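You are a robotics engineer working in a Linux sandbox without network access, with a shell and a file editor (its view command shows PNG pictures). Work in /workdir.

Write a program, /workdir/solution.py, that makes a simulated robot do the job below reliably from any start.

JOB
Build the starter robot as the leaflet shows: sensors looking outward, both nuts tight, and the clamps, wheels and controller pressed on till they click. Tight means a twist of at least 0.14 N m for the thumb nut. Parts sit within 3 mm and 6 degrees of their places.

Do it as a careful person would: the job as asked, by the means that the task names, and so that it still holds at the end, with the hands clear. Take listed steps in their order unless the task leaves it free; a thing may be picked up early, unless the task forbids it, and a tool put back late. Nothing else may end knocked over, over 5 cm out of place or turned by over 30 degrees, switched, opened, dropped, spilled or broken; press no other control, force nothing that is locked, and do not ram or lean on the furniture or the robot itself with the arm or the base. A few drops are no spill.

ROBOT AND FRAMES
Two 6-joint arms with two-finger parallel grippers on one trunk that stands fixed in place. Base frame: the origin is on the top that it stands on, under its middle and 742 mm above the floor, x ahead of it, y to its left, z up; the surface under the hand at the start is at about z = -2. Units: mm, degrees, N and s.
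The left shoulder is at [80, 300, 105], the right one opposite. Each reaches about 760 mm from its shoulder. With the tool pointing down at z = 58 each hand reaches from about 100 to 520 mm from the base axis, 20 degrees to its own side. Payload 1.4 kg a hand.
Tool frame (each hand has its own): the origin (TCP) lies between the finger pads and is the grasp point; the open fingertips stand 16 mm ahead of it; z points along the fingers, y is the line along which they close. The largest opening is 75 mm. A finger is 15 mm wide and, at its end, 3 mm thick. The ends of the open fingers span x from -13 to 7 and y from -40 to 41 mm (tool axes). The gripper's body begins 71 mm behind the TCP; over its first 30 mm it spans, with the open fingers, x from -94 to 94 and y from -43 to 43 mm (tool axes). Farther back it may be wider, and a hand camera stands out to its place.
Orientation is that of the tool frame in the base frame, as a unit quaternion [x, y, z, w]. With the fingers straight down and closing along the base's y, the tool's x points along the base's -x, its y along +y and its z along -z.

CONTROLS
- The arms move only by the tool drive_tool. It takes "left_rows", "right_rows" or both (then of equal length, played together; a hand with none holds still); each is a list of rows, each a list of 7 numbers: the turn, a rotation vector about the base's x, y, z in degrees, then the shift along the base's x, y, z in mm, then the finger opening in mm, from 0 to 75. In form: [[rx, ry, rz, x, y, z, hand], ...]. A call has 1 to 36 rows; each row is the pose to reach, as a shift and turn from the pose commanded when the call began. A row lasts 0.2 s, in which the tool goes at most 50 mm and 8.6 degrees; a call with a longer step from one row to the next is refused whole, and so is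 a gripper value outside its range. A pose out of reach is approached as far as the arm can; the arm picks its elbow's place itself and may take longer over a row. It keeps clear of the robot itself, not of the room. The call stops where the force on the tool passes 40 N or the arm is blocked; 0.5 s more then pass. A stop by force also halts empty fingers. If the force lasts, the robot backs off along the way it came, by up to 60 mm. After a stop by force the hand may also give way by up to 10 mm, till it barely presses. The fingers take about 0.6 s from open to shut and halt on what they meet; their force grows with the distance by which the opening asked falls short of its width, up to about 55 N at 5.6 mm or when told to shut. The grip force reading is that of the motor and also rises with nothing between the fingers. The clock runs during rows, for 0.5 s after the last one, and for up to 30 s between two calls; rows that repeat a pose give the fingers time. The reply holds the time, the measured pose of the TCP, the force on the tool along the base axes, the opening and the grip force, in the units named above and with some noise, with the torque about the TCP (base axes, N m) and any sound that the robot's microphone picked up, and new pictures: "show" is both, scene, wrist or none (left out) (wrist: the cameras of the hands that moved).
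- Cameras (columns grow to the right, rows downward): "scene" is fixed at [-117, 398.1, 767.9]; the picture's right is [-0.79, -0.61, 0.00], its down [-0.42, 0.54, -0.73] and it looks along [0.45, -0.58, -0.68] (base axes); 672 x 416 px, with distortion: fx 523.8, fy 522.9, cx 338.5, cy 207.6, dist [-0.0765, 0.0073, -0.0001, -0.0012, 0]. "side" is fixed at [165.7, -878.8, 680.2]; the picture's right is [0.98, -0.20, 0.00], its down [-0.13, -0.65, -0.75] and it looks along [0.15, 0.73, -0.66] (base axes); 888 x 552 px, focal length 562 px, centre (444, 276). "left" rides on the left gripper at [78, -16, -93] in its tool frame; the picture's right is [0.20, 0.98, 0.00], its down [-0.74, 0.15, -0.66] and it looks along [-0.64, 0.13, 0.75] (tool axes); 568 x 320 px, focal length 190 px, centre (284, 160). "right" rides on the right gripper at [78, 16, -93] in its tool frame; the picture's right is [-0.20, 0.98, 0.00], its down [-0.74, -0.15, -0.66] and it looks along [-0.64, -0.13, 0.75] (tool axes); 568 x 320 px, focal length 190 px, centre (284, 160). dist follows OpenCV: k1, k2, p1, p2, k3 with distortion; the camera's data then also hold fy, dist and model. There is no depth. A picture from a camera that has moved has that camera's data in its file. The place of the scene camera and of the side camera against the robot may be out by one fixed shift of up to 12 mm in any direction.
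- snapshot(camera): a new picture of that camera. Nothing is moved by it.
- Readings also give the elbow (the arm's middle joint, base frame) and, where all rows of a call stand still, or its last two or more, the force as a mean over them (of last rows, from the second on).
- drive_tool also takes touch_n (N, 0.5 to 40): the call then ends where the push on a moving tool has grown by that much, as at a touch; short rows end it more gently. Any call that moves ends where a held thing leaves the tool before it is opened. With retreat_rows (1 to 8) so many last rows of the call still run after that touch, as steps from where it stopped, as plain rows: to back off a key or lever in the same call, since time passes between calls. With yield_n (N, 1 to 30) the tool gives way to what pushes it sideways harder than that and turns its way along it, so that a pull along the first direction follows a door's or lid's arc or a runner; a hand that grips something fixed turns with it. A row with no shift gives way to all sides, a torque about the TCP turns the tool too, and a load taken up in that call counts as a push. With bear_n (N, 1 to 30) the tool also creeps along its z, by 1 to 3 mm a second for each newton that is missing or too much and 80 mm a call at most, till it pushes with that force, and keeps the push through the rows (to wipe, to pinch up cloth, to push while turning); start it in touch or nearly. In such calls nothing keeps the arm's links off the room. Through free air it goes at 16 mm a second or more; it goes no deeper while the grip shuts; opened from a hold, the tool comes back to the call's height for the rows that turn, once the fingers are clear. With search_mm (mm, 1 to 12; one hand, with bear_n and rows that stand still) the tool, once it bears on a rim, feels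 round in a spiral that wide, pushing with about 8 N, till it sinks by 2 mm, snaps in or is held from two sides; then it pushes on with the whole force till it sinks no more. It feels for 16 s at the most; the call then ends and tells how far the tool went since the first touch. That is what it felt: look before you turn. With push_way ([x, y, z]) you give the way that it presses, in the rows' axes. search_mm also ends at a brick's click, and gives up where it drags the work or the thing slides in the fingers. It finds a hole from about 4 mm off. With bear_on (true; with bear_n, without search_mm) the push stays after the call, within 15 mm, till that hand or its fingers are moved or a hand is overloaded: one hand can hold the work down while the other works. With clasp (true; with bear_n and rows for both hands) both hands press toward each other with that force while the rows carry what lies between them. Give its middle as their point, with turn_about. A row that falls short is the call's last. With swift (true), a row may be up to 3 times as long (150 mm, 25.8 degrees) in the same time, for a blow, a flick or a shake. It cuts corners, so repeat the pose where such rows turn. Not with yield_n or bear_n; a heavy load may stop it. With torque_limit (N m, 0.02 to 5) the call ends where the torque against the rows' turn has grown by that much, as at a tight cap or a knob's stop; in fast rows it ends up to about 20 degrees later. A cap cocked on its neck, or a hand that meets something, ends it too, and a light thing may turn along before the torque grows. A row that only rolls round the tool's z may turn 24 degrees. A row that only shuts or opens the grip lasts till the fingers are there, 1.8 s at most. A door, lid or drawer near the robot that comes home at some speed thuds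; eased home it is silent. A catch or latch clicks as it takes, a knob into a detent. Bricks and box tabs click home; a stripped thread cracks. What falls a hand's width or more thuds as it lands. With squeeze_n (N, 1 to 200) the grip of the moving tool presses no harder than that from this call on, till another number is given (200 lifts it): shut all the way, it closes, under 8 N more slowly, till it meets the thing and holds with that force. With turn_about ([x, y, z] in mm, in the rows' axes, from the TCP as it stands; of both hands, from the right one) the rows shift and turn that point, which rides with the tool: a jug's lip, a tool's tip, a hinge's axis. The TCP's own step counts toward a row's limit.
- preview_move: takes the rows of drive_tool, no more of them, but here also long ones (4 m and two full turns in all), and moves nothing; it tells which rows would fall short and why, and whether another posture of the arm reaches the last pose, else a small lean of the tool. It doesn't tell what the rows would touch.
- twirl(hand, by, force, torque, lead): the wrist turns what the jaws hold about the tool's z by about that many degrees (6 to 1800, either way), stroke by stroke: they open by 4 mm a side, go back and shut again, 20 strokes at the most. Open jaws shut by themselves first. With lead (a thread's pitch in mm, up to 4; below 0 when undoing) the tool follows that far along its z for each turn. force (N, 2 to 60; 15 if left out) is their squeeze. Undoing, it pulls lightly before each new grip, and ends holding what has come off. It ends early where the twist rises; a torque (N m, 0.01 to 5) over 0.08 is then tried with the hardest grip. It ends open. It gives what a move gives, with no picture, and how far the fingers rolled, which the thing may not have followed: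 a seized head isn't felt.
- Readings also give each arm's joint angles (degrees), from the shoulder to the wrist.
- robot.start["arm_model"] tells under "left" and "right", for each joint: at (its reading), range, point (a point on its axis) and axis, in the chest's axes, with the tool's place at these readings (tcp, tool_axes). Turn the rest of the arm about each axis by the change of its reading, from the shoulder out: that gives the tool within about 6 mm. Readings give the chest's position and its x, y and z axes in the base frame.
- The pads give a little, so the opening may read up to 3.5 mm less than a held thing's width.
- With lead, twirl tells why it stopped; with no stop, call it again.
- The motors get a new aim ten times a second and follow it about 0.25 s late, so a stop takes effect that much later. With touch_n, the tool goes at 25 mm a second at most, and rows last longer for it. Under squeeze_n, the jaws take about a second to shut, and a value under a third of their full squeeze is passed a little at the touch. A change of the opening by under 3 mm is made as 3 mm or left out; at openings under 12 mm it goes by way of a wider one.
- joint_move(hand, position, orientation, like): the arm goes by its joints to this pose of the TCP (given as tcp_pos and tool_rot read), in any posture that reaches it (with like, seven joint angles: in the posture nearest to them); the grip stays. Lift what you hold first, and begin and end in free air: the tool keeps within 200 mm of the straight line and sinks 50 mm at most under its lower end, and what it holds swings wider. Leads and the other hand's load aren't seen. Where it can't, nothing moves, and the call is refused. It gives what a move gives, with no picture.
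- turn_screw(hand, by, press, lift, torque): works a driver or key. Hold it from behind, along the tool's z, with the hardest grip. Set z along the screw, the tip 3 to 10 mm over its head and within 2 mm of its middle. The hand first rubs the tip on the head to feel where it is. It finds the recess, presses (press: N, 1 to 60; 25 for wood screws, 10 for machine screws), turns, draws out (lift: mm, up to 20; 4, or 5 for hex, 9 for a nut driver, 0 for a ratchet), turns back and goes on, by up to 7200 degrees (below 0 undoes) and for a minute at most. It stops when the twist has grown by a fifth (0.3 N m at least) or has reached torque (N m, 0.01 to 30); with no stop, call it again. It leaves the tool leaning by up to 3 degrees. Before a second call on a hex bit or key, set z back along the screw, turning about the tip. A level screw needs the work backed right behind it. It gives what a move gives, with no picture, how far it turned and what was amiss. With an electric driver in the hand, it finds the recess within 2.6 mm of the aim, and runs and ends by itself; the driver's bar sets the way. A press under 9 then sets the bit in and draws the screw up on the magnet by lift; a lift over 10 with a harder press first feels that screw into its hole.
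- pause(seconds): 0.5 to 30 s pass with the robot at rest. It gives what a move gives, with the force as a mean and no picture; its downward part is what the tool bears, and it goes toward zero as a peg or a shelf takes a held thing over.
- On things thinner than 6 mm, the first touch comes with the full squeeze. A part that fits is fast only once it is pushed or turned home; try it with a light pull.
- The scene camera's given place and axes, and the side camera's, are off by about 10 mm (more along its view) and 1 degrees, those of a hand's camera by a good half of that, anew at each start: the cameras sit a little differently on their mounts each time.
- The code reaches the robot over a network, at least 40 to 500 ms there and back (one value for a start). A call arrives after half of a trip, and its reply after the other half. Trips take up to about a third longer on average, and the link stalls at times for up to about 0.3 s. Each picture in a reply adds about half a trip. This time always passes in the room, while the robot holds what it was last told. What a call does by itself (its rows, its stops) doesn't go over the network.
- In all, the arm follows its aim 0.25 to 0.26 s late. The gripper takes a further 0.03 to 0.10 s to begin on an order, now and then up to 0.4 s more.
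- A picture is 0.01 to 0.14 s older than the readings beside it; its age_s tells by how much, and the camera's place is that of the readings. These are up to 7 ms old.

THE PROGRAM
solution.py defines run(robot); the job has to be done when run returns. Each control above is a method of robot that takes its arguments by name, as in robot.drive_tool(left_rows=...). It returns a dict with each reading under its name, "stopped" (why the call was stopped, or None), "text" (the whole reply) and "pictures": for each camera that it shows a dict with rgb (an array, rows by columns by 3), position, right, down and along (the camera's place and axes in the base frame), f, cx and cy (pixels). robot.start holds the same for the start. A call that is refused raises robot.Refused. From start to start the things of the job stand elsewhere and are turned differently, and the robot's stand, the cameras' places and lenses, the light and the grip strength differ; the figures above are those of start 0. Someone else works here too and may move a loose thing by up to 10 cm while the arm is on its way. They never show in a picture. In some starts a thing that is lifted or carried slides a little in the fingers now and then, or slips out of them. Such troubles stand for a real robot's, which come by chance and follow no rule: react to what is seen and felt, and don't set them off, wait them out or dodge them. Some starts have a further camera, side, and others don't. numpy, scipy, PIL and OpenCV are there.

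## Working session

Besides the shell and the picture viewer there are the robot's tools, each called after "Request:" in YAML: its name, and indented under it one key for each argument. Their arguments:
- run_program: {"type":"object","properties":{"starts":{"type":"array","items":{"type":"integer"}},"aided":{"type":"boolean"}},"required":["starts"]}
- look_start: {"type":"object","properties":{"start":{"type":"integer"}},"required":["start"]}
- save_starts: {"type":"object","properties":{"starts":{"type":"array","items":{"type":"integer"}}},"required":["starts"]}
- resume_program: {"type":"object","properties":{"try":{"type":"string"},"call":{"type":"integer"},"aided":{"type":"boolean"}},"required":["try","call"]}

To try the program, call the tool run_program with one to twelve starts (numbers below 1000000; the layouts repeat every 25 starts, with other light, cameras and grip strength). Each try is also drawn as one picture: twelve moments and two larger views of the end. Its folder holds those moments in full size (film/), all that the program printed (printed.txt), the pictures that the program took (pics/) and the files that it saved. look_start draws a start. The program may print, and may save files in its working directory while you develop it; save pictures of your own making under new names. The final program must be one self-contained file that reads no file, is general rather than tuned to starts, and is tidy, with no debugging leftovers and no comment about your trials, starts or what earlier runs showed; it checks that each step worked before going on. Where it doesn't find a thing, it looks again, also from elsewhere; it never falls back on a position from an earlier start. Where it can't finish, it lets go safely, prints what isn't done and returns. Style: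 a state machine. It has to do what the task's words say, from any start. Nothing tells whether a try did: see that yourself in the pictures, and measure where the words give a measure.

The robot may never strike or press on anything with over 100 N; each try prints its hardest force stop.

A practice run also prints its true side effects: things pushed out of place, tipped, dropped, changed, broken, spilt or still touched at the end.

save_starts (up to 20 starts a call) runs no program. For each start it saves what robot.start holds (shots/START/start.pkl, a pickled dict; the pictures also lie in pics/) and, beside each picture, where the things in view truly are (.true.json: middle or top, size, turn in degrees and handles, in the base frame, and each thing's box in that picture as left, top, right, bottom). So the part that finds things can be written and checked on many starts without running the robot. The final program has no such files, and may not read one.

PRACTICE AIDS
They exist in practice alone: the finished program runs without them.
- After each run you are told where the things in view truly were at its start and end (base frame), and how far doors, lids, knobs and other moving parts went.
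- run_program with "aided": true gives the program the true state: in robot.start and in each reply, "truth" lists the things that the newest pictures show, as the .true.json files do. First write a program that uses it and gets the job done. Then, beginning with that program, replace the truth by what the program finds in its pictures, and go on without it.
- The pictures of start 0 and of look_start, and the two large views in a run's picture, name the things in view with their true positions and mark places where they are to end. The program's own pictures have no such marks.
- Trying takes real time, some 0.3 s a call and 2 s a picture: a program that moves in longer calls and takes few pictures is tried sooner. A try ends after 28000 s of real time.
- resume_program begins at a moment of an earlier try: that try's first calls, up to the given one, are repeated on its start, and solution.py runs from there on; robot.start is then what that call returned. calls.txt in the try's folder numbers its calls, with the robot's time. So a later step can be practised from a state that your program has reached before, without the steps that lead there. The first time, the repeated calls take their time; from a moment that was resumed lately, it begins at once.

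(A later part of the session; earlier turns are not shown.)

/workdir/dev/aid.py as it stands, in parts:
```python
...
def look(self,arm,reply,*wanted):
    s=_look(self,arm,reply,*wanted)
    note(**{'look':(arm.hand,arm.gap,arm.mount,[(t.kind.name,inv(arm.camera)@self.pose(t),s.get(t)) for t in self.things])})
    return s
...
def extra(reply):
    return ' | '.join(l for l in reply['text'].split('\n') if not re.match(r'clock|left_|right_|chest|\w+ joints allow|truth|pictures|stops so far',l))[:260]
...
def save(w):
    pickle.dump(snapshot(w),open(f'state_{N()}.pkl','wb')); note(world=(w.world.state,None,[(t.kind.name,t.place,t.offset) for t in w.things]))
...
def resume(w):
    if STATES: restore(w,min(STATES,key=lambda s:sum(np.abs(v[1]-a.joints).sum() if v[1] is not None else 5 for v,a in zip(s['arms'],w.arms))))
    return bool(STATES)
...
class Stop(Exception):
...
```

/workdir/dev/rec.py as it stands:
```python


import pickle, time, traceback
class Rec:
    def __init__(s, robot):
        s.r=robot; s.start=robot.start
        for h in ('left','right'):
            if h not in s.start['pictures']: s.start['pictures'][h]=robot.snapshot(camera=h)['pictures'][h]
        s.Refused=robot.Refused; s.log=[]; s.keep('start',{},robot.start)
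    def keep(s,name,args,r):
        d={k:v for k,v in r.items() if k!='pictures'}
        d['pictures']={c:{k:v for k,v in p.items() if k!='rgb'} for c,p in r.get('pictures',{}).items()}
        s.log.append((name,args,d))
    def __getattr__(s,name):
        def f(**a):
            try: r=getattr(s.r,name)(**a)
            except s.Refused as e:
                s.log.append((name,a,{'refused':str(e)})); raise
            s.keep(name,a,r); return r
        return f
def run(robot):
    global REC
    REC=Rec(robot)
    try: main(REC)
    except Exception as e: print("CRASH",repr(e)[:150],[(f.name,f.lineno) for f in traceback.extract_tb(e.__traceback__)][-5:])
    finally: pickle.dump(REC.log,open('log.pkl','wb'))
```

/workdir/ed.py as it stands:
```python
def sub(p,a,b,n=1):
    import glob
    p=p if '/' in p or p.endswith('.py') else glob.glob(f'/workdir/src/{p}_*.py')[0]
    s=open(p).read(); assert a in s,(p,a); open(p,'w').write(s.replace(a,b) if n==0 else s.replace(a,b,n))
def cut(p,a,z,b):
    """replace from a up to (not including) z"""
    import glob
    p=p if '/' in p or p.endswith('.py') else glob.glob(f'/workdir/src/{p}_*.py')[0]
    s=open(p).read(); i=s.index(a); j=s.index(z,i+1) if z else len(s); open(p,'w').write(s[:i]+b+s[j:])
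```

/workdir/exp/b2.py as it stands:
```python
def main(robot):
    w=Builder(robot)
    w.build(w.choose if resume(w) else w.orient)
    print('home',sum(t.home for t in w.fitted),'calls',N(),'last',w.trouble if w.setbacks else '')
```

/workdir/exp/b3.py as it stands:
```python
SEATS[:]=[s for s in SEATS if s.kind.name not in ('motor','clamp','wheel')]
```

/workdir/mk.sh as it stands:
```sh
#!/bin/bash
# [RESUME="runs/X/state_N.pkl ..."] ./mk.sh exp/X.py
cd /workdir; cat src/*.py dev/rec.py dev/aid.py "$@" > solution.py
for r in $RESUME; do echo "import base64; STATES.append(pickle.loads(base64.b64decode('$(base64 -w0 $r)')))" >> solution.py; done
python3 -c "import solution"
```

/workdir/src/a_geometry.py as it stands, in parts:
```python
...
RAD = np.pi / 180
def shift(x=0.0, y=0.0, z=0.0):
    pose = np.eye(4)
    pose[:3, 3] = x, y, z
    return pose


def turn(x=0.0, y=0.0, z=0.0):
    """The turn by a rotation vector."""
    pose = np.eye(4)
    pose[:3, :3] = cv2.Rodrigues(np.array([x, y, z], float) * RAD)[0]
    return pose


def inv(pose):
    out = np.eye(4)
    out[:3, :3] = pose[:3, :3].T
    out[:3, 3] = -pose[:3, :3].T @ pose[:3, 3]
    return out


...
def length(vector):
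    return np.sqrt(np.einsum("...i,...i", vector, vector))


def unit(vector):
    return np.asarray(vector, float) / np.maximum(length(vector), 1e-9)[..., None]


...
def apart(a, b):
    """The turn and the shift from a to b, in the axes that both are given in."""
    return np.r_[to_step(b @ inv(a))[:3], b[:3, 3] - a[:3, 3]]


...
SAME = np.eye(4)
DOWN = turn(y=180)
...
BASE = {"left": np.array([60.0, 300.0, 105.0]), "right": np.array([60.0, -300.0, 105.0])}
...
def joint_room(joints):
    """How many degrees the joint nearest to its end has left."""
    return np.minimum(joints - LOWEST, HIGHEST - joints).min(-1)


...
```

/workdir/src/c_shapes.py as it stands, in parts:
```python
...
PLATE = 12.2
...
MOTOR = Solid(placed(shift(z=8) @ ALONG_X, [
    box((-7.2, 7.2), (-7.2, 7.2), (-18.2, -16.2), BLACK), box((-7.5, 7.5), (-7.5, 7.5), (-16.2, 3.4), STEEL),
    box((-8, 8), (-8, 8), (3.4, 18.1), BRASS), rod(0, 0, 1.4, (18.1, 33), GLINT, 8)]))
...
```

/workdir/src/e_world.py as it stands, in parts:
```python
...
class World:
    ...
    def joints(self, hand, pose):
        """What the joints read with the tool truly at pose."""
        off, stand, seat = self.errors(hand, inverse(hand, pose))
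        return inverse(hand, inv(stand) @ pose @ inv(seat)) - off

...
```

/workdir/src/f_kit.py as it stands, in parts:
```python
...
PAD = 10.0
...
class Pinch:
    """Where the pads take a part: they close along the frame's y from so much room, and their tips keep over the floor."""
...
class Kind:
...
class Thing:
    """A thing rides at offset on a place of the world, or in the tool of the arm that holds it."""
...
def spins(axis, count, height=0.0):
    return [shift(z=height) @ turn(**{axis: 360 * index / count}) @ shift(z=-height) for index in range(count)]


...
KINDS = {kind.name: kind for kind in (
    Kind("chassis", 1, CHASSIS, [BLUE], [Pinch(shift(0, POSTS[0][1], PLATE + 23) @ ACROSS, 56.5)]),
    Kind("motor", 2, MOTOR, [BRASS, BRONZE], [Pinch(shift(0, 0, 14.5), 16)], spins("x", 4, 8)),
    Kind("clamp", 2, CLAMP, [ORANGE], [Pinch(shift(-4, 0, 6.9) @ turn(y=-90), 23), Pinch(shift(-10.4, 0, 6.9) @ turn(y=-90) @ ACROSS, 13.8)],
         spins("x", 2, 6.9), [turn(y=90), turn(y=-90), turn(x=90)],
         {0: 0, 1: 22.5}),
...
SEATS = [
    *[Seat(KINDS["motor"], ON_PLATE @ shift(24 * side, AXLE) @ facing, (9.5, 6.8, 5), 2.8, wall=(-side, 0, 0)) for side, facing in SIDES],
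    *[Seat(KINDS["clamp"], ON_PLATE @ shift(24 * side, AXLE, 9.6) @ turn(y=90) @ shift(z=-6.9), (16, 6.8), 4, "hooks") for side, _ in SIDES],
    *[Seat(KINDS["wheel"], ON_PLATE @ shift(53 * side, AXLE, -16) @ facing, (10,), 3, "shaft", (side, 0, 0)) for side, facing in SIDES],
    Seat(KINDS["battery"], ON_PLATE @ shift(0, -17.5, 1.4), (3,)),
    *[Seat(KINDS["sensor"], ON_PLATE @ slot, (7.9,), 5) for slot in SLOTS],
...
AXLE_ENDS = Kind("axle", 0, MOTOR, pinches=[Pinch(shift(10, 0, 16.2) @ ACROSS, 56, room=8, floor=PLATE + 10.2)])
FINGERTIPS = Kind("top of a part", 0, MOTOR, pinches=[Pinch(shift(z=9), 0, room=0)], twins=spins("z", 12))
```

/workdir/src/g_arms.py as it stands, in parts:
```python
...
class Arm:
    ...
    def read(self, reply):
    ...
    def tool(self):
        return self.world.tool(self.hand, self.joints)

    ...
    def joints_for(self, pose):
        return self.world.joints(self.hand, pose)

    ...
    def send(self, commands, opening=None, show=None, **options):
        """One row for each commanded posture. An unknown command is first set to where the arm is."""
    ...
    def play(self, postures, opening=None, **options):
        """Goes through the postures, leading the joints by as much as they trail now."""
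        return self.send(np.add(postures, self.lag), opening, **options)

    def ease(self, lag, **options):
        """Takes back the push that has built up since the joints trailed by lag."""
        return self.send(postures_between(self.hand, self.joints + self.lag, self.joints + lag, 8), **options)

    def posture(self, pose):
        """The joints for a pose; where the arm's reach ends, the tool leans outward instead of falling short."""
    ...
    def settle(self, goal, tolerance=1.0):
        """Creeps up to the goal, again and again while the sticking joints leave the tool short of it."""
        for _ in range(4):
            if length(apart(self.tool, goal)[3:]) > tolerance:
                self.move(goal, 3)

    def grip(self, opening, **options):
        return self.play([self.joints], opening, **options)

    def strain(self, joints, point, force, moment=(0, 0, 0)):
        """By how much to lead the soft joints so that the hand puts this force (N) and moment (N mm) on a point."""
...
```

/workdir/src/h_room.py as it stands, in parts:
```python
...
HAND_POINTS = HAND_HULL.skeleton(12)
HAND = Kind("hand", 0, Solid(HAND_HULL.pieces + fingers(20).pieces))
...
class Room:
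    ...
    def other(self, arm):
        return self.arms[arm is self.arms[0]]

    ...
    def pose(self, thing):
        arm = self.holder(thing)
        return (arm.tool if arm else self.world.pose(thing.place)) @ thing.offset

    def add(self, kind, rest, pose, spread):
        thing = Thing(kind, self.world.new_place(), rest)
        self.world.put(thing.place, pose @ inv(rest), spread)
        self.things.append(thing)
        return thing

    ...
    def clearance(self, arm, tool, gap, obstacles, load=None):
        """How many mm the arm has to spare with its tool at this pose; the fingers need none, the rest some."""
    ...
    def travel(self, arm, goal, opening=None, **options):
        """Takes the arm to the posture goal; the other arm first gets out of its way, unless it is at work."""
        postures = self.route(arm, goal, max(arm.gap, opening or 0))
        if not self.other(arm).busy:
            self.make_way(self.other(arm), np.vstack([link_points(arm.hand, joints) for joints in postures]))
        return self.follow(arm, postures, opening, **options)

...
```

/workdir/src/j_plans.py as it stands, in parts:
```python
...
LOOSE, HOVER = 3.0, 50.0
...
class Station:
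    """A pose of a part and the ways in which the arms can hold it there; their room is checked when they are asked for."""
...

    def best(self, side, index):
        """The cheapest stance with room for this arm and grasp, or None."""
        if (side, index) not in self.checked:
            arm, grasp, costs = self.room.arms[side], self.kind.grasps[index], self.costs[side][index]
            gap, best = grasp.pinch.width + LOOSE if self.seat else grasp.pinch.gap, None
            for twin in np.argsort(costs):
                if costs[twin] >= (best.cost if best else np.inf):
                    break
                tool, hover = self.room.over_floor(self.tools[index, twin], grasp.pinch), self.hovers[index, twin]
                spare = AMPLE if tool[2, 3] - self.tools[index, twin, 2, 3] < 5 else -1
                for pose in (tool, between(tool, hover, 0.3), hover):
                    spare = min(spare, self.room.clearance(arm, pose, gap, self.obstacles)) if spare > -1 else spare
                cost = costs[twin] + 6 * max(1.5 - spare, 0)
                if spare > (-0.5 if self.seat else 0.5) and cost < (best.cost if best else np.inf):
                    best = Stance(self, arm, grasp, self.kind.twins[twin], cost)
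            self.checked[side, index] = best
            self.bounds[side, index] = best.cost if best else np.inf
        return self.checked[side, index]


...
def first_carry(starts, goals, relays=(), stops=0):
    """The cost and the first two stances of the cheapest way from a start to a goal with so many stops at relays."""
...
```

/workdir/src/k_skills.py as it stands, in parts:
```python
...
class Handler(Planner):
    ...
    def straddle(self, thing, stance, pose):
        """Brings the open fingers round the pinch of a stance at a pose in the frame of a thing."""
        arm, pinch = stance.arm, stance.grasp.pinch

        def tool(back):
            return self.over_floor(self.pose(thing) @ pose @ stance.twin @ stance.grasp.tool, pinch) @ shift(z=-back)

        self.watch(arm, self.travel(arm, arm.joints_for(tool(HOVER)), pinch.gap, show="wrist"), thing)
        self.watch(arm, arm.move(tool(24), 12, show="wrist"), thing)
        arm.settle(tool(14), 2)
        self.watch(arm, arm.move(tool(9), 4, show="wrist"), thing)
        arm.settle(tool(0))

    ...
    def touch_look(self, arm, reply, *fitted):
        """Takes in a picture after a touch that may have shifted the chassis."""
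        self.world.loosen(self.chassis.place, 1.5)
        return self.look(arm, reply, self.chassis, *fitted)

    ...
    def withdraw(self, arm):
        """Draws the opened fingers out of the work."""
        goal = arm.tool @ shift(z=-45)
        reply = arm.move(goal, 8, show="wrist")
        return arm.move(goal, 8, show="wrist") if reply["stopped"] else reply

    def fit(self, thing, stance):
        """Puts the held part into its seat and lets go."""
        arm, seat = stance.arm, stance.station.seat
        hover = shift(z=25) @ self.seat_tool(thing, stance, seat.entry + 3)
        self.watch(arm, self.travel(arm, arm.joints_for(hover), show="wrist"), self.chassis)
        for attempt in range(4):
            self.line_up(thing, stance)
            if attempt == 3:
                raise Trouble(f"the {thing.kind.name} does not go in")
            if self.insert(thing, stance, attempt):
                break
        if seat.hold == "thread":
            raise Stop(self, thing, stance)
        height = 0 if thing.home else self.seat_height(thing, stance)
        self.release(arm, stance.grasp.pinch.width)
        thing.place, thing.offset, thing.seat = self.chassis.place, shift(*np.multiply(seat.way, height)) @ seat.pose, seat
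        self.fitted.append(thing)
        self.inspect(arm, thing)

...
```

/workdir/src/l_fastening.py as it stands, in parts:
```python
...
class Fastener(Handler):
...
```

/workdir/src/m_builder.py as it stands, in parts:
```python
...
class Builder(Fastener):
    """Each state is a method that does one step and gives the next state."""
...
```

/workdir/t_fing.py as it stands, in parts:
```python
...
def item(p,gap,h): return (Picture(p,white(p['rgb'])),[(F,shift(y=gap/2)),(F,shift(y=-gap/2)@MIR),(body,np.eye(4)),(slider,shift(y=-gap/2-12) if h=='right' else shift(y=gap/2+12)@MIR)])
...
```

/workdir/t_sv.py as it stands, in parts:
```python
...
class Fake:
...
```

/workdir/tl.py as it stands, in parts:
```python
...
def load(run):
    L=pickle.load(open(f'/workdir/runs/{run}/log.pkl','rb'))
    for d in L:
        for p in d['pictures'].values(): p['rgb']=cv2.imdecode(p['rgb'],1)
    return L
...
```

```bash
cd /workdir && python3 - <<'E'
from ed import *
sub('f','''twins=spins("z", 12))
''','''twins=spins("z", 12))
BRACE = Kind("top of the chassis", 0, MOTOR, pinches=[Pinch(shift(z=11) @ turn(x=lean), 0, room=0) for lean in (0, 32, 50)], twins=spins("z", 18))
BRACE_SPOTS = [shift(x, -17, PLATE + height) for x, height in ((-33, 0), (-12, 16.4), (12, 16.4), (33, 0))]
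''')
sub('j','''    def best(self, side, index):
        """The cheapest''','''    def surcharge(self, costs):
        """Adds to what each arm's stances cost."""
        self.costs = [old + new for old, new in zip(self.costs, costs)]
        self.bounds = np.min(self.costs, axis=2)

    def best(self, side, index):
        """The cheapest''')
sub('k','self.travel(arm, arm.joints_for(tool(HOVER))','self.travel(arm, arm.posture(tool(HOVER))')
sub('k','''        if seat.hold == "thread":
            raise Stop(self, thing, stance)
''','')
s=open('src/l_fastening.py').read().rstrip('\n')+'''

    def bracing(self, helper, nut):
        """The stance in which the helper holds the chassis down and leaves the most room over the nut, or None."""
        middle, worker = self.middle(nut), self.other(helper)
        forearm = np.linspace(middle[:2], BASE[worker.hand][:2], 8)
        stations = [Station(self, BRACE, self.pose(self.chassis) @ spot, self.obstacles()) for spot in BRACE_SPOTS]
        for station in stations:
            hull = (station.tools[..., :3, :3] @ HAND_POINTS[::3].T + station.tools[..., :3, 3:]).swapaxes(-1, -2) - middle
            near = np.hypot(length(hull[..., :2]), 3 * np.maximum(45 - hull[..., 2], 0)).min(-1)
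            wrist = length((station.tools @ (-44, 0, -240, 1))[..., None, :2] - forearm).min(-1)
            crowding = np.maximum(125 - near, 0) / 4 + np.maximum(210 - wrist, 0) / 4
            station.surcharge([crowding if arm is helper else np.inf for arm in self.arms])
        stances = first_carry(stations, stations)[1]
        return stances and stances[0]

    def nut_tool(self, nut, angle):
        return self.pose(nut) @ turn(z=-angle) @ UPRIGHT_ON_NUT.tool

    def stroke(self, brace, nut):
        """The longest run of angles through which the hand that does not brace can turn the nut."""
        arm, obstacles = self.other(brace.arm), self.obstacles(nut)
        helper = [(HAND, brace.station.pose @ brace.twin @ brace.grasp.tool)]

        def free(tool):
            return (joint_room(arm.joints_for(tool)) > 6 and self.clearance(arm, tool, NUT_GAP, obstacles) > -1 and
                    all(self.clearance(arm, tool @ shift(z=-back), NUT_GAP, helper) > 14 for back in (0, HOVER)))

        marks = "".join("-x"[int(free(self.nut_tool(nut, angle)))] for angle in range(0, 360, 8))
        longest = max(re.finditer("x*", 2 * marks), key=lambda run: len(run[0]))
        return 8 * np.arange(*longest.span())


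'''
s=s.replace('''fast


class''','''fast

NUT_GAP = 34
UPRIGHT_ON_NUT = min(KINDS["nut"].grasps, key=lambda grasp: grasp.tool[2, 2])


class''',1)
open('src/l_fastening.py','w').write(s)
E
./mk.sh exp/b2.py; head -12 tl.py; sed -n 1,14p t_sv.py; ls runs | grep 021_
cat > t_nut.py <<'E'
from t_sv import *
import t_sv,json,glob,tl
tl.log=lambda *a:0; tl.tilts=lambda *a:0
for s in map(int,sys.argv[1:]):
    st=pickle.load(open(f'shots/{s}/start.pkl','rb')); t_sv.REC=Rec(Fake(st)); w=Fastener(t_sv.REC)
    T=[t for f in glob.glob(f'shots/{s}/pics/*.true.json') for t in (lambda d:d if isinstance(d,list) else d['things'])(json.load(open(f))) if t['name']=='robot chassis'][0]
    c=w.add(KINDS['chassis'],SAME,shift(*T['centre'][:2])@turn(z=T['yaw']),(1,1,1)); c.belief=5
    for se in SEATS[:-1]: t=Thing(se.kind,c.place,se.pose,se); w.things.append(t); w.fitted.append(t)
    o=[]; t0=time.time()
    for nut in w.fitted[-2:]:
        for h in w.arms:
            b=w.bracing(h,nut)
            if not b: o.append('-'); continue
            P=b.station.pose@b.twin@b.grasp.tool
            o.append(f"{h.hand[0]}:x{(inv(w.pose(c))@b.station.pose)[0,3]:.0f} l{np.arccos(-P[2,2])/RAD:.0f} c{b.cost:.0f} {8*len(w.stroke(b,nut))-8}")
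        o.append('|')
    print(s,*o,round(time.time()-t0))
E
python3 t_nut.py $(seq 0 24)
```

```text
import sys,glob,pickle,os
for f in sorted(glob.glob('/workdir/src/*.py')): exec(compile(open(f).read(),f,'exec'))
from montage import montage
np.set_printoptions(precision=2,suppress=True,linewidth=200)
def load(run):
    L=pickle.load(open(f'/workdir/runs/{run}/log.pkl','rb'))
    for d in L:
        for p in d['pictures'].values(): p['rgb']=cv2.imdecode(p['rgb'],1)
    return L
def campose(p):
    T=np.eye(4);T[:3,0]=p['right'];T[:3,1]=p['down'];T[:3,2]=p['along'];T[:3,3]=p['position']
    u,_,v=np.linalg.svd(T[:3,:3]);T[:3,:3]=u@v
# t_sv.py RUN... : replay the first survey, keep all finds with their errors in /tmp/sv_RUN.pkl
from tl import *
import time
exec(open('dev/rec.py').read()); exec(open('dev/aid.py').read())
def full(d,L,n):
    r=dict(L[n][2]); r['pictures']={h:getpic(d,L,n,h) for h in r.get('pictures',{})}; return r
class Fake:
    Refused=Exception
    def __init__(s,r): s.start=r
OUT=[]
_f=Overhead.finds
def finds(s,kind,rests):
    for f in _f(s,kind,rests):
        m=carry(s.camera,f.middle); e=min([length(m[:2]-p[:2]) for k,p in KNOWN if k==kind.name],default=999)
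021_start11
021_start14
021_start17
021_start2
021_start6
021_start9
0 l:x-12 l54 c58 -8 r:x-12 l51 c15 -8 | l:x12 l34 c67 -8 r:x12 l50 c14 -8 | 2
1 l:x33 l51 c33 -8 r:x-12 l51 c13 -8 | l:x33 l51 c16 72 r:x-12 l51 c21 -8 | 1
2 l:x-12 l50 c17 24 r:x-33 l51 c16 32 | l:x33 l54 c12 136 r:x-33 l51 c37 -8 | 1
3 l:x-33 l51 c10 -8 r:x33 l51 c58 -8 | l:x-12 l38 c21 -8 r:x33 l51 c38 56 | 1
4 l:x-33 l32 c14 -8 r:x12 l51 c16 48 | l:x-33 l34 c35 -8 r:x33 l51 c10 128 | 1
5 l:x-33 l51 c10 160 r:x12 l50 c31 -8 | l:x-12 l50 c18 16 r:x33 l34 c13 -8 | 1
6 l:x-12 l51 c13 64 r:x-33 l0 c44 -8 | l:x33 l51 c10 176 r:x33 l51 c20 -8 | 1
7 l:x-33 l51 c10 -8 r:x12 l54 c20 -8 | l:x-12 l51 c21 -8 r:x33 l51 c10 -8 | 1
8 l:x-12 l50 c15 -8 r:x12 l58 c23 40 | l:x-12 l58 c25 -8 r:x33 l51 c12 136 | 1
9 l:x-33 l51 c33 -8 r:x-33 l51 c10 -8 | l:x-12 l58 c54 -8 r:x12 l50 c14 -8 | 1
10 l:x-12 l58 c15 56 r:x-12 l45 c42 -8 | l:x33 l51 c10 152 r:x33 l51 c40 -8 | 1
11 l:x-12 l50 c14 0 r:x12 l50 c20 16 | l:x-12 l50 c19 -8 r:x33 l50 c11 128 | 1
12 l:x-12 l54 c15 48 r:x-12 l51 c29 -8 | l:x12 l50 c14 24 r:x33 l51 c44 -8 | 1
13 l:x-33 l51 c18 -8 - | l:x33 l34 c15 -8 - | 1
14 l:x12 l58 c16 64 r:x-12 l45 c42 -8 | l:x33 l51 c10 160 r:x33 l51 c40 -8 | 1
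15 l:x-33 l51 c10 120 r:x33 l54 c28 -8 | l:x12 l50 c14 -8 r:x33 l50 c13 160 | 1
16 l:x-33 l34 c13 -8 r:x12 l50 c20 16 | l:x-12 l50 c21 -8 r:x33 l51 c10 144 | 1
17 l:x-12 l32 c18 -8 r:x-33 l51 c16 40 | l:x12 l50 c13 56 r:x-33 l51 c32 -8 | 1
18 l:x-33 l45 c37 -8 r:x33 l34 c30 -8 | l:x-33 l45 c52 -8 r:x33 l34 c20 -8 | 5
19 l:x-33 l51 c21 24 r:x-33 l50 c11 160 | l:x12 l53 c39 -8 r:x12 l54 c12 72 | 1
20 l:x-12 l51 c13 24 r:x33 l51 c48 -8 | l:x33 l38 c12 -8 r:x33 l51 c27 56 | 1
21 l:x-33 l51 c10 88 r:x33 l51 c34 -8 | l:x12 l51 c13 -8 r:x33 l51 c17 64 | 1
22 l:x-33 l23 c29 -8 r:x-12 l51 c30 -8 | l:x33 l51 c16 -8 r:x-12 l58 c41 -8 | 1
23 l:x-33 l51 c29 -8 r:x-33 l51 c10 176 | l:x12 l45 c42 -8 r:x12 l50 c14 40 | 1
24 l:x-33 l51 c47 64 r:x-12 l51 c13 -8 | l:x12 l56 c56 -8 r:x12 l50 c14 -8 | 2
```

```bash
cd /workdir && ls runs/031_start11/*.pkl; tail -n 1 runs/031_start11/calls.txt; cat > exp/n1.py <<'E'
def main(robot):
    w=Builder(robot); resume(w)
    arm=w.arms[1]; nut=w.fitted[-1] if w.fitted[-1].kind.name=='nut' else [t for t in w.fitted if t.kind.name=='nut'][0]; seat=nut.seat
    arm.free_lag=arm.lag
    def tool(roll):
        P=shift(*w.pose(nut)[:3,3])@shift(z=12.5+PAD)@DOWN
        j=arm.joints_for(P@turn(z=0))
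        for _ in range(5):
            P=P@turn(z=roll-j[5]); j=arm.joints_for(P)
        return P
    def T(r): return [(t['centre'][:2],t['yaw'],t['tilt']) for t in r['truth'] if t['name'] in('robot chassis',)][0]
    def regrip(roll):
        arm.grip(38)
        r=arm.play([arm.joints_for(tool(x)) for x in np.linspace(arm.joints[5],roll,int(abs(arm.joints[5]-roll)/7)+2)],show='wrist')
        s=w.touch_look(arm,r,nut); arm.settle(tool(roll)); lag=arm.lag
        arm.grip(0,squeeze_n=200); return lag,T(r)
    down=False
    for i in range(12):
        lag,y0=regrip(-100); t0=arm.tool; o=[]
        for k in range(5):
            J=[arm.joints_for(t0@turn(z=40*k+a)) for a in np.arange(8,41,8)]
            r=arm.send([j+lag+arm.strain(j,t0[:3,3],(0,0,-5)) for j in J],show='wrist'); w.look(arm,r,w.chassis)
            o.append((arm.torque[2].item(),int(T(r)[1]-y0[1])))
            if abs(o[-1][1])>12: down=True; break
        print(i,'h%.1f'%(nut.offset[2,3]-seat.pose[2,3]),apart(t0,arm.tool)[3:],*o,flush=True)
        arm.ease(lag)
        if down: break
    save(w)
    for F,M in ((12,300),(20,600),(28,900)):
        inward=unit(np.r_[(w.pose(w.chassis)-w.pose(nut))[:2,3],0])
        roll=max(range(-95,86,5),key=lambda a:abs(tool(a+10)[:3,1]@inward))
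        lag,y0=regrip(roll); t0=arm.tool; o=[]; mom=np.cross(inward,(0,0,-M))
        arm.ease(lag+arm.strain(arm.joints,t0[:3,3],(0,0,-F),mom)); print(F,M,roll,apart(t0,arm.tool),arm.force,arm.torque.tolist())
        for k in range(6):
            J=[arm.joints_for(t0@turn(z=5*k+a)) for a in (2.5,5)]
            r=arm.send([j+lag+arm.strain(j,t0[:3,3],(0,0,-F),mom) for j in J],show='wrist'); w.look(arm,r,w.chassis)
            o.append((arm.torque[2].item(),int(apart(t0,arm.tool)[2].round()),int(T(r)[1]-y0[1]),extra(r)))
        print(*o,apart(t0,arm.tool),T(r))
        arm.ease(lag)
    arm.grip(38); w.withdraw(arm)
E
RESUME=$(ls runs/031_start11/state_*.pkl) ./mk.sh exp/b3.py exp/n1.py
```

```text
runs/031_start11/log.pkl
runs/031_start11/state_55.pkl
413 926.0 s drive_tool
```

Request:
resume_program:
  try: "031_start11"
  call: 413
  aided: true

```text
start 11: the program ran to its end; ended at 1007 s after 54 calls; force stops 0; side effects: none; picture: runs/032_start11/film.png
truly, at the start (base frame, mm): robot chassis middle [286.0, 73.0, 16.0], turned -83.0 degrees; square motor middle [237.0, 164.0, -1.0], turned 104.0 degrees; square motor middle [274.0, -61.0, -1.0], turned 83.0 degrees; spacer middle [300.0, 151.0, 3.0], turned -128.0 degrees; spacer middle [162.0, -224.0, 3.0], turned -113.0 degrees; spacer middle [146.0, 41.0, 3.0], turned 160.0 degrees; spacer middle [383.0, -38.0, 3.0], turned 116.0 degrees; deck board middle [344.0, 268.0, 8.0], turned -95.0 degrees; yellow battery middle [404.0, 141.0, -1.0], turned -109.0 degrees; wall sensor middle [175.0, -146.0, 5.0], turned -10.0 degrees; wall sensor middle [182.0, -2.0, 5.0], turned 16.0 degrees; wall sensor middle [362.0, -333.0, 5.0], turned -63.0 degrees; motor clamp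 middle [464.0, -50.0, -2.0], turned -62.0 degrees; drive wheel middle [251.0, 298.0, 15.0], turned -77.0 degrees; thumb nut middle [479.0, -217.0, -1.0], turned -42.0 degrees; motor clamp middle [182.0, 142.0, -2.0], turned -122.0 degrees
truly, at the end (base frame, mm): robot chassis middle [293.0, 103.0, 16.0], turned -143.0 degrees; square motor middle [233.0, 182.0, -1.0], turned 109.0 degrees; square motor middle [274.0, -61.0, -1.0], turned 83.0 degrees; spacer middle [348.0, 84.0, 15.0], turned -138.0 degrees; spacer middle [296.0, 44.0, 15.0], turned 132.0 degrees; spacer middle [317.0, 113.0, 15.0], turned -90.0 degrees; spacer middle [276.0, 82.0, 15.0], turned -142.0 degrees; deck board middle [310.0, 81.0, 32.0], turned -143.0 degrees; yellow battery middle [282.0, 118.0, 12.0], turned -143.0 degrees; wall sensor middle [293.0, 159.0, 18.0], turned 172.0 degrees; wall sensor middle [241.0, 120.0, 21.0], turned -98.0 degrees; wall sensor middle [260.0, 147.0, 17.0], turned -145.0 degrees; motor clamp middle [464.0, -50.0, -2.0], turned -62.0 degrees; drive wheel middle [251.0, 298.0, 15.0], turned -77.0 degrees; thumb nut middle [479.0, -217.0, -1.0], turned -42.0 degrees; motor clamp middle [182.0, 142.0, -2.0], turned -122.0 degrees
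0 h3.3 [-2.3 -0.4 -0.3] (0.07, -28)
12 300 15 [ 0.  -0.4  0.   0.7 -0.3 -1.3] [-0.2  4.5 11.1] [-0.08, 0.07, -0.04]
(0.06, -5, 1, '') (0.02, -9, 1, '') (0.07, -14, 1, '') (0.04, -19, 1, '') (0.04, -24, 1, '') (0.04, -30, 0, '') [ -0.5  -0.6 -29.6   0.4  -0.4  -1. ] ([294.0, 104.0], -144.0, 0)
20 600 15 [-1.1 -1.2  0.1  1.2 -1.1 -3.1] [-0.2  1.  14.4] [0.17, 0.25, -0.05]
(0.02, -4, 0, '') (0.04, -9, 0, '') (0.04, -14, 0, '') (0.07, -19, 0, '') (0.06, -24, 0, '') (0.01, -29, 0, '') [ -1.3  -2.1 -29.1   1.5  -2.8  -3.1] ([293.0, 103.0], -144.0, 1)
28 900 15 [-1.4 -1.6  0.4  1.2 -1.3 -4.1] [ 0.4  2.5 22.3] [0.14, 0.25, 0.0]
(0.08, -4, 3, '') (-0.02, -9, 3, '') (0.01, -14, 3, '') (0.02, -19, 3, '') (0.09, -24, 3, '') (0.04, -29, 3, '') [ -2.2  -2.8 -28.9   1.3  -2.8  -4.8] ([293.0, 103.0], -143.0, 0)
```

```bash
cd /workdir && python3 - <<'E'
from ed import *
cut('exp/n1.py','        for k in range(5):','        arm.ease(lag)\n        if down','''        inward=unit(np.r_[(w.pose(w.chassis)-w.pose(nut))[:2,3],0]); mom=np.cross(inward,(0,0,-400))
        J=[arm.joints_for(t0@turn(z=a)) for a in np.r_[0,0,np.arange(0,201,8)]]
        r=arm.send([j+lag+arm.strain(j,t0[:3,3],(0,0,-14),mom)*min(k/3+.3,1) for k,j in enumerate(J)],show='wrist',torque_limit=0.1); w.look(arm,r,w.chassis)
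        print(i,'h%.1f'%(nut.offset[2,3]-seat.pose[2,3]),apart(t0,arm.tool),arm.torque.tolist(),int(T(r)[1]-y0[1]),extra(r)[:90],flush=True)
        down=abs(T(r)[1]-y0[1])>12 or (r['stopped'] and abs(apart(t0,arm.tool)[2])<25)
''')
sub('exp/n1.py','((12,300),(20,600),(28,900))','((14,400),(20,800),(28,1200))')
E
RESUME=$(ls runs/031_start11/state_*.pkl) ./mk.sh exp/b3.py exp/n1.py
```

```text
(no output)
```

Request:
resume_program:
  try: "031_start11"
  call: 413
  aided: true

```text
start 11: the program ran to its end; ended at 1013 s after 58 calls; force stops 0; side effects: none; picture: runs/033_start11/film.png
truly, at the start (base frame, mm): robot chassis middle [286.0, 73.0, 16.0], turned -83.0 degrees; square motor middle [237.0, 164.0, -1.0], turned 104.0 degrees; square motor middle [274.0, -61.0, -1.0], turned 83.0 degrees; spacer middle [300.0, 151.0, 3.0], turned -128.0 degrees; spacer middle [162.0, -224.0, 3.0], turned -113.0 degrees; spacer middle [146.0, 41.0, 3.0], turned 160.0 degrees; spacer middle [383.0, -38.0, 3.0], turned 116.0 degrees; deck board middle [344.0, 268.0, 8.0], turned -95.0 degrees; yellow battery middle [404.0, 141.0, -1.0], turned -109.0 degrees; wall sensor middle [175.0, -146.0, 5.0], turned -10.0 degrees; wall sensor middle [182.0, -2.0, 5.0], turned 16.0 degrees; wall sensor middle [362.0, -333.0, 5.0], turned -63.0 degrees; motor clamp middle [464.0, -50.0, -2.0], turned -62.0 degrees; drive wheel middle [251.0, 298.0, 15.0], turned -77.0 degrees; thumb nut middle [479.0, -217.0, -1.0], turned -42.0 degrees; motor clamp middle [182.0, 142.0, -2.0], turned -122.0 degrees
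truly, at the end (base frame, mm): robot chassis middle [264.0, 96.0, 16.0], turned -118.0 degrees; square motor middle [231.0, 185.0, -1.0], turned 108.0 degrees; square motor middle [274.0, -61.0, -1.0], turned 83.0 degrees; spacer middle [322.0, 103.0, 15.0], turned -114.0 degrees; spacer middle [282.0, 116.0, 15.0], turned -66.0 degrees; spacer middle [258.0, 70.0, 15.0], turned -124.0 degrees; deck board middle [288.0, 84.0, 32.0], turned -118.0 degrees; yellow battery middle [249.0, 105.0, 12.0], turned -118.0 degrees; wall sensor middle [241.0, 146.0, 18.0], turned -162.0 degrees; wall sensor middle [210.0, 89.0, 21.0], turned -73.0 degrees; wall sensor middle [216.0, 122.0, 17.0], turned -119.0 degrees; motor clamp middle [464.0, -50.0, -2.0], turned -62.0 degrees; drive wheel middle [251.0, 298.0, 15.0], turned -77.0 degrees; thumb nut middle [479.0, -217.0, -1.0], turned -42.0 degrees; motor clamp middle [182.0, 142.0, -2.0], turned -122.0 degrees; drive wheel middle [129.0, -96.0, 15.0], turned -121.0 degrees
0 h3.9 [-0.1 -0.1  0.1  0.7  0.4  0.4] [-0.02, -0.04, -0.04] 1 stopped in row 4 (right hand): the torque grew by the amount asked; the commanded pose is 
14 400 15 [-0.5 -0.2 -0.1  1.6 -0.8 -2.1] [-1.3 -1.3 11.9] [0.2, 0.12, -0.03]
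(0.08, -4, 0, '') (0.06, -9, 0, '') (0.08, -14, 0, '') (0.03, -19, 0, '') (0.05, -24, 0, '') (0.01, -29, 0, '') [ -0.9  -1.6 -29.    0.1   1.5  -1.9] ([267.0, 98.0], -116.0, 0)
20 800 15 [-0.9 -0.8  0.1  1.1 -0.6 -3.4] [ 0.2  2.  17.1] [0.18, 0.26, 0.0]
(0.06, -4, -2, '') (0.01, -9, -2, '') (0.05, -14, -2, '') (0.08, -19, -2, '') (0.08, -24, -2, '') (0.06, -29, -2, '') [ -1.4  -2.6 -29.   -1.    1.9  -2.2] ([266.0, 96.0], -118.0, 0)
28 1200 15 [-1.8 -1.6  0.4  0.9 -0.9 -4.4] [-2.5  0.2 19.6] [0.33, 0.3, 0.03]
(0.06, -4, -1, '') (0.04, -9, -1, '') (0.07, -14, -1, '') (0.05, -19, -1, '') (0.05, -23, -1, '') (0.07, -28, -1, '') [ -1.5  -3.8 -28.5   0.1   0.4  -3.9] ([264.0, 96.0], -118.0, 0)
```

```bash
cd /workdir && python3 - <<'E'
from ed import *
cut('exp/n1.py','        J=[arm.joints_for(t0@turn(z=a)) for a in np.r_','        arm.ease(lag)\n        if down','''        arm.ease(lag+arm.strain(arm.joints,t0[:3,3],(0,0,-14),mom))
        for k in range(5):
            J=[arm.joints_for(t0@turn(z=40*k+a)) for a in (8,16,24,32,40,40,40)]
            r=arm.send([j+lag+arm.strain(j,t0[:3,3],(0,0,-14),mom) for j in J],show='wrist'); w.look(arm,r,w.chassis)
            o.append('%d/%d'%(arm.torque[2]*100,T(r)[1]-y0[1]))
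            if abs(T(r)[1]-y0[1])>12: down=True; break
        print(i,'h%.1f'%(nut.offset[2,3]-seat.pose[2,3]),apart(t0,arm.tool)[3:],*o,extra(r)[:90],flush=True)
''')
E
RESUME=$(ls runs/031_start11/state_*.pkl) ./mk.sh exp/b3.py exp/n1.py
```

```text
(no output)
```

Request:
resume_program:
  try: "031_start11"
  call: 413
  aided: true

```text
start 11: the program ran to its end; ended at 1071 s after 82 calls; force stops 0; side effects: none; picture: runs/034_start11/film.png
truly, at the start (base frame, mm): robot chassis middle [286.0, 73.0, 16.0], turned -83.0 degrees; square motor middle [237.0, 164.0, -1.0], turned 104.0 degrees; square motor middle [274.0, -61.0, -1.0], turned 83.0 degrees; spacer middle [300.0, 151.0, 3.0], turned -128.0 degrees; spacer middle [162.0, -224.0, 3.0], turned -113.0 degrees; spacer middle [146.0, 41.0, 3.0], turned 160.0 degrees; spacer middle [383.0, -38.0, 3.0], turned 116.0 degrees; deck board middle [344.0, 268.0, 8.0], turned -95.0 degrees; yellow battery middle [404.0, 141.0, -1.0], turned -109.0 degrees; wall sensor middle [175.0, -146.0, 5.0], turned -10.0 degrees; wall sensor middle [182.0, -2.0, 5.0], turned 16.0 degrees; wall sensor middle [362.0, -333.0, 5.0], turned -63.0 degrees; motor clamp middle [464.0, -50.0, -2.0], turned -62.0 degrees; drive wheel middle [251.0, 298.0, 15.0], turned -77.0 degrees; thumb nut middle [479.0, -217.0, -1.0], turned -42.0 degrees; motor clamp middle [182.0, 142.0, -2.0], turned -122.0 degrees
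truly, at the end (base frame, mm): robot chassis middle [278.0, 128.0, 16.0], turned -79.0 degrees; square motor middle [225.0, 197.0, -1.0], turned 111.0 degrees; square motor middle [274.0, -61.0, -1.0], turned 83.0 degrees; spacer middle [319.0, 170.0, 15.0], turned -87.0 degrees; spacer middle [279.0, 154.0, 15.0], turned -24.0 degrees; spacer middle [290.0, 103.0, 15.0], turned -57.0 degrees; deck board middle [305.0, 133.0, 32.0], turned -79.0 degrees; yellow battery middle [260.0, 125.0, 12.0], turned -78.0 degrees; wall sensor middle [228.0, 152.0, 18.0], turned -123.0 degrees; wall sensor middle [241.0, 88.0, 21.0], turned -33.0 degrees; wall sensor middle [224.0, 117.0, 17.0], turned -80.0 degrees; motor clamp middle [464.0, -50.0, -2.0], turned -62.0 degrees; drive wheel middle [251.0, 298.0, 15.0], turned -77.0 degrees; thumb nut middle [479.0, -217.0, -1.0], turned -42.0 degrees; motor clamp middle [182.0, 142.0, -2.0], turned -122.0 degrees; drive wheel middle [129.0, -96.0, 15.0], turned -121.0 degrees
0 h3.5 [-0.9 -2.2 -2.6] 0/0 1/0 1/0 2/0 2/0 
1 h3.0 [ 1.4 -1.9 -2.7] 2/0 4/0 6/0 1/0 1/-1 
2 h2.7 [ 0.2 -2.1 -2.4] 0/0 7/0 1/0 3/0 2/0 
3 h9.9 [ -3.6  -5.5 -27.1] -1/6 1/20 
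14 400 15 [ -3.2  -0.5   0.1   5.9  -6.5 -21.6] [1.7 3.5 5.1] [0.04, 0.0, -0.02]
(0.05, -5, 0, '') (0.02, -9, 0, '') (0.03, -14, 0, '') (0.01, -19, 1, '') (0.03, -24, 1, '') (0.03, -29, 1, '') [ -5.1  -1.9 -29.2   3.4 -10.4 -29.8] ([283.0, 105.0], -88.0, 0)
20 800 15 [ -7.   -1.6   0.4   8.3 -15.5 -38.7] [-0.5  0.6  2. ] [0.06, 0.01, 0.01]
(0.0, -4, 0, '') (0.06, -9, 1, '') (0.07, -14, 1, '') (0.01, -19, 2, '') (0.02, -24, 2, '') (0.04, -29, 2, '') [ -9.1  -4.5 -29.1   8.1 -23.2 -46.1] ([284.0, 119.0], -85.0, 0)
CRASH Trouble('drive_tool was refused: row 1 steps farther than a row can; nothing moved') [('main', 2257), ('regrip', 2237), ('play', 857), ('send', 848), ('call', 971)]
```

```bash
cd /workdir && python3 - <<'E'
from ed import *
sub('exp/n1.py','s=w.touch_look(arm,r,nut)','s=w.touch_look(arm,r)')
sub('exp/n1.py','    arm.free_lag=arm.lag\n','    arm.free_lag=arm.lag*0; nut.offset=shift(z=1.5)@seat.pose\n')
sub('exp/n1.py',"print(i,'h%.1f'%(nut.offset[2,3]-seat.pose[2,3]),","print(i,arm.gap,")
sub('exp/n1.py',"o.append((arm.torque[2].item(),int(apart(t0,arm.tool)[2].round()),int(T(r)[1]-y0[1]),extra(r)))","o.append('%d/%d%s'%(arm.torque[2]*100,T(r)[1]-y0[1],extra(r)))")
E
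RESUME=$(ls runs/031_start11/state_*.pkl) ./mk.sh exp/b3.py exp/n1.py
```

```text
(no output)
```

Request:
resume_program:
  try: "031_start11"
  call: 413
  aided: true

```text
start 11: the program ran to its end; ended at 1154 s after 124 calls; force stops 0; side effects: none; picture: runs/035_start11/film.png
truly, at the start (base frame, mm): robot chassis middle [286.0, 73.0, 16.0], turned -83.0 degrees; square motor middle [237.0, 164.0, -1.0], turned 104.0 degrees; square motor middle [274.0, -61.0, -1.0], turned 83.0 degrees; spacer middle [300.0, 151.0, 3.0], turned -128.0 degrees; spacer middle [162.0, -224.0, 3.0], turned -113.0 degrees; spacer middle [146.0, 41.0, 3.0], turned 160.0 degrees; spacer middle [383.0, -38.0, 3.0], turned 116.0 degrees; deck board middle [344.0, 268.0, 8.0], turned -95.0 degrees; yellow battery middle [404.0, 141.0, -1.0], turned -109.0 degrees; wall sensor middle [175.0, -146.0, 5.0], turned -10.0 degrees; wall sensor middle [182.0, -2.0, 5.0], turned 16.0 degrees; wall sensor middle [362.0, -333.0, 5.0], turned -63.0 degrees; motor clamp middle [464.0, -50.0, -2.0], turned -62.0 degrees; drive wheel middle [251.0, 298.0, 15.0], turned -77.0 degrees; thumb nut middle [479.0, -217.0, -1.0], turned -42.0 degrees; motor clamp middle [182.0, 142.0, -2.0], turned -122.0 degrees
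truly, at the end (base frame, mm): robot chassis middle [315.0, 16.0, 16.0], turned 103.0 degrees; square motor middle [230.0, 194.0, -1.0], turned 98.0 degrees; square motor middle [275.0, -70.0, -1.0], turned 88.0 degrees; spacer middle [275.0, -27.0, 15.0], turned 101.0 degrees; spacer middle [260.0, 37.0, 15.0], turned 16.0 degrees; spacer middle [314.0, -11.0, 15.0], turned 156.0 degrees; spacer middle [303.0, 39.0, 15.0], turned 103.0 degrees; deck board middle [288.0, 9.0, 32.0], turned 103.0 degrees; yellow battery middle [332.0, 19.0, 12.0], turned 103.0 degrees; wall sensor middle [365.0, -7.0, 18.0], turned 58.0 degrees; wall sensor middle [351.0, 56.0, 21.0], turned 148.0 degrees; wall sensor middle [368.0, 27.0, 17.0], turned 101.0 degrees; motor clamp middle [464.0, -50.0, -2.0], turned -62.0 degrees; drive wheel middle [251.0, 298.0, 15.0], turned -77.0 degrees; thumb nut middle [479.0, -217.0, -1.0], turned -42.0 degrees; motor clamp middle [182.0, 142.0, -2.0], turned -122.0 degrees
0 20.2 [-0.  -3.2 -2.2] 0/0 3/0 2/0 1/-1 0/-1 
1 20.5 [ 1.3 -3.  -2.5] 1/-1 -1/-1 10/-1 3/-1 3/-1 
2 20.6 [-10.2   2.2  -2.8] -2/-3 3/-3 1/-2 6/-1 4/-3 
3 20.3 [ 1.8 -1.9 -2.8] -3/0 -8/0 5/0 4/0 -1/0 
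4 20.3 [ 2.3 -3.  -2.5] 2/0 0/0 4/0 3/-1 1/-1 
5 20.8 [-5.3 -3.2 -2.2] 1/-1 -2/-1 4/-2 7/-40 
14 400 30 [-0.3 -0.3  0.1  0.5 -0.4 -2. ] [-0.6  1.9 11.4] [-0.01, 0.02, 0.0]
6/-5 10/-10 6/346 6/340 5/335 4/330 [ -0.9  -0.8 -29.3  -0.2  -1.2  -1.5] ([310.0, 82.0], 164.0, 1)
20 800 30 [-0.7 -0.6  0.1  1.3 -1.7 -2.4] [ 0.5  3.3 16.3] [0.05, 0.12, -0.01]
17/-4 2/-9 5/-14 3/-19 1/-24 6/-29 [ -2.   -1.9 -28.9   0.2  -4.6  -2.9] ([319.0, 51.0], 133.0, 3)
28 1200 30 [-1.9 -2.   0.2 -0.4 -2.1 -3.9] [-0.8  3.2 20.6] [0.16, 0.26, 0.03]
-3/-6 5/-12 3/-16 3/-21 6/-26 5/-32 [ -3.2  -3.7 -28.7   1.6  -7.8  -5.3] ([315.0, 18.0], 101.0, 2)
```

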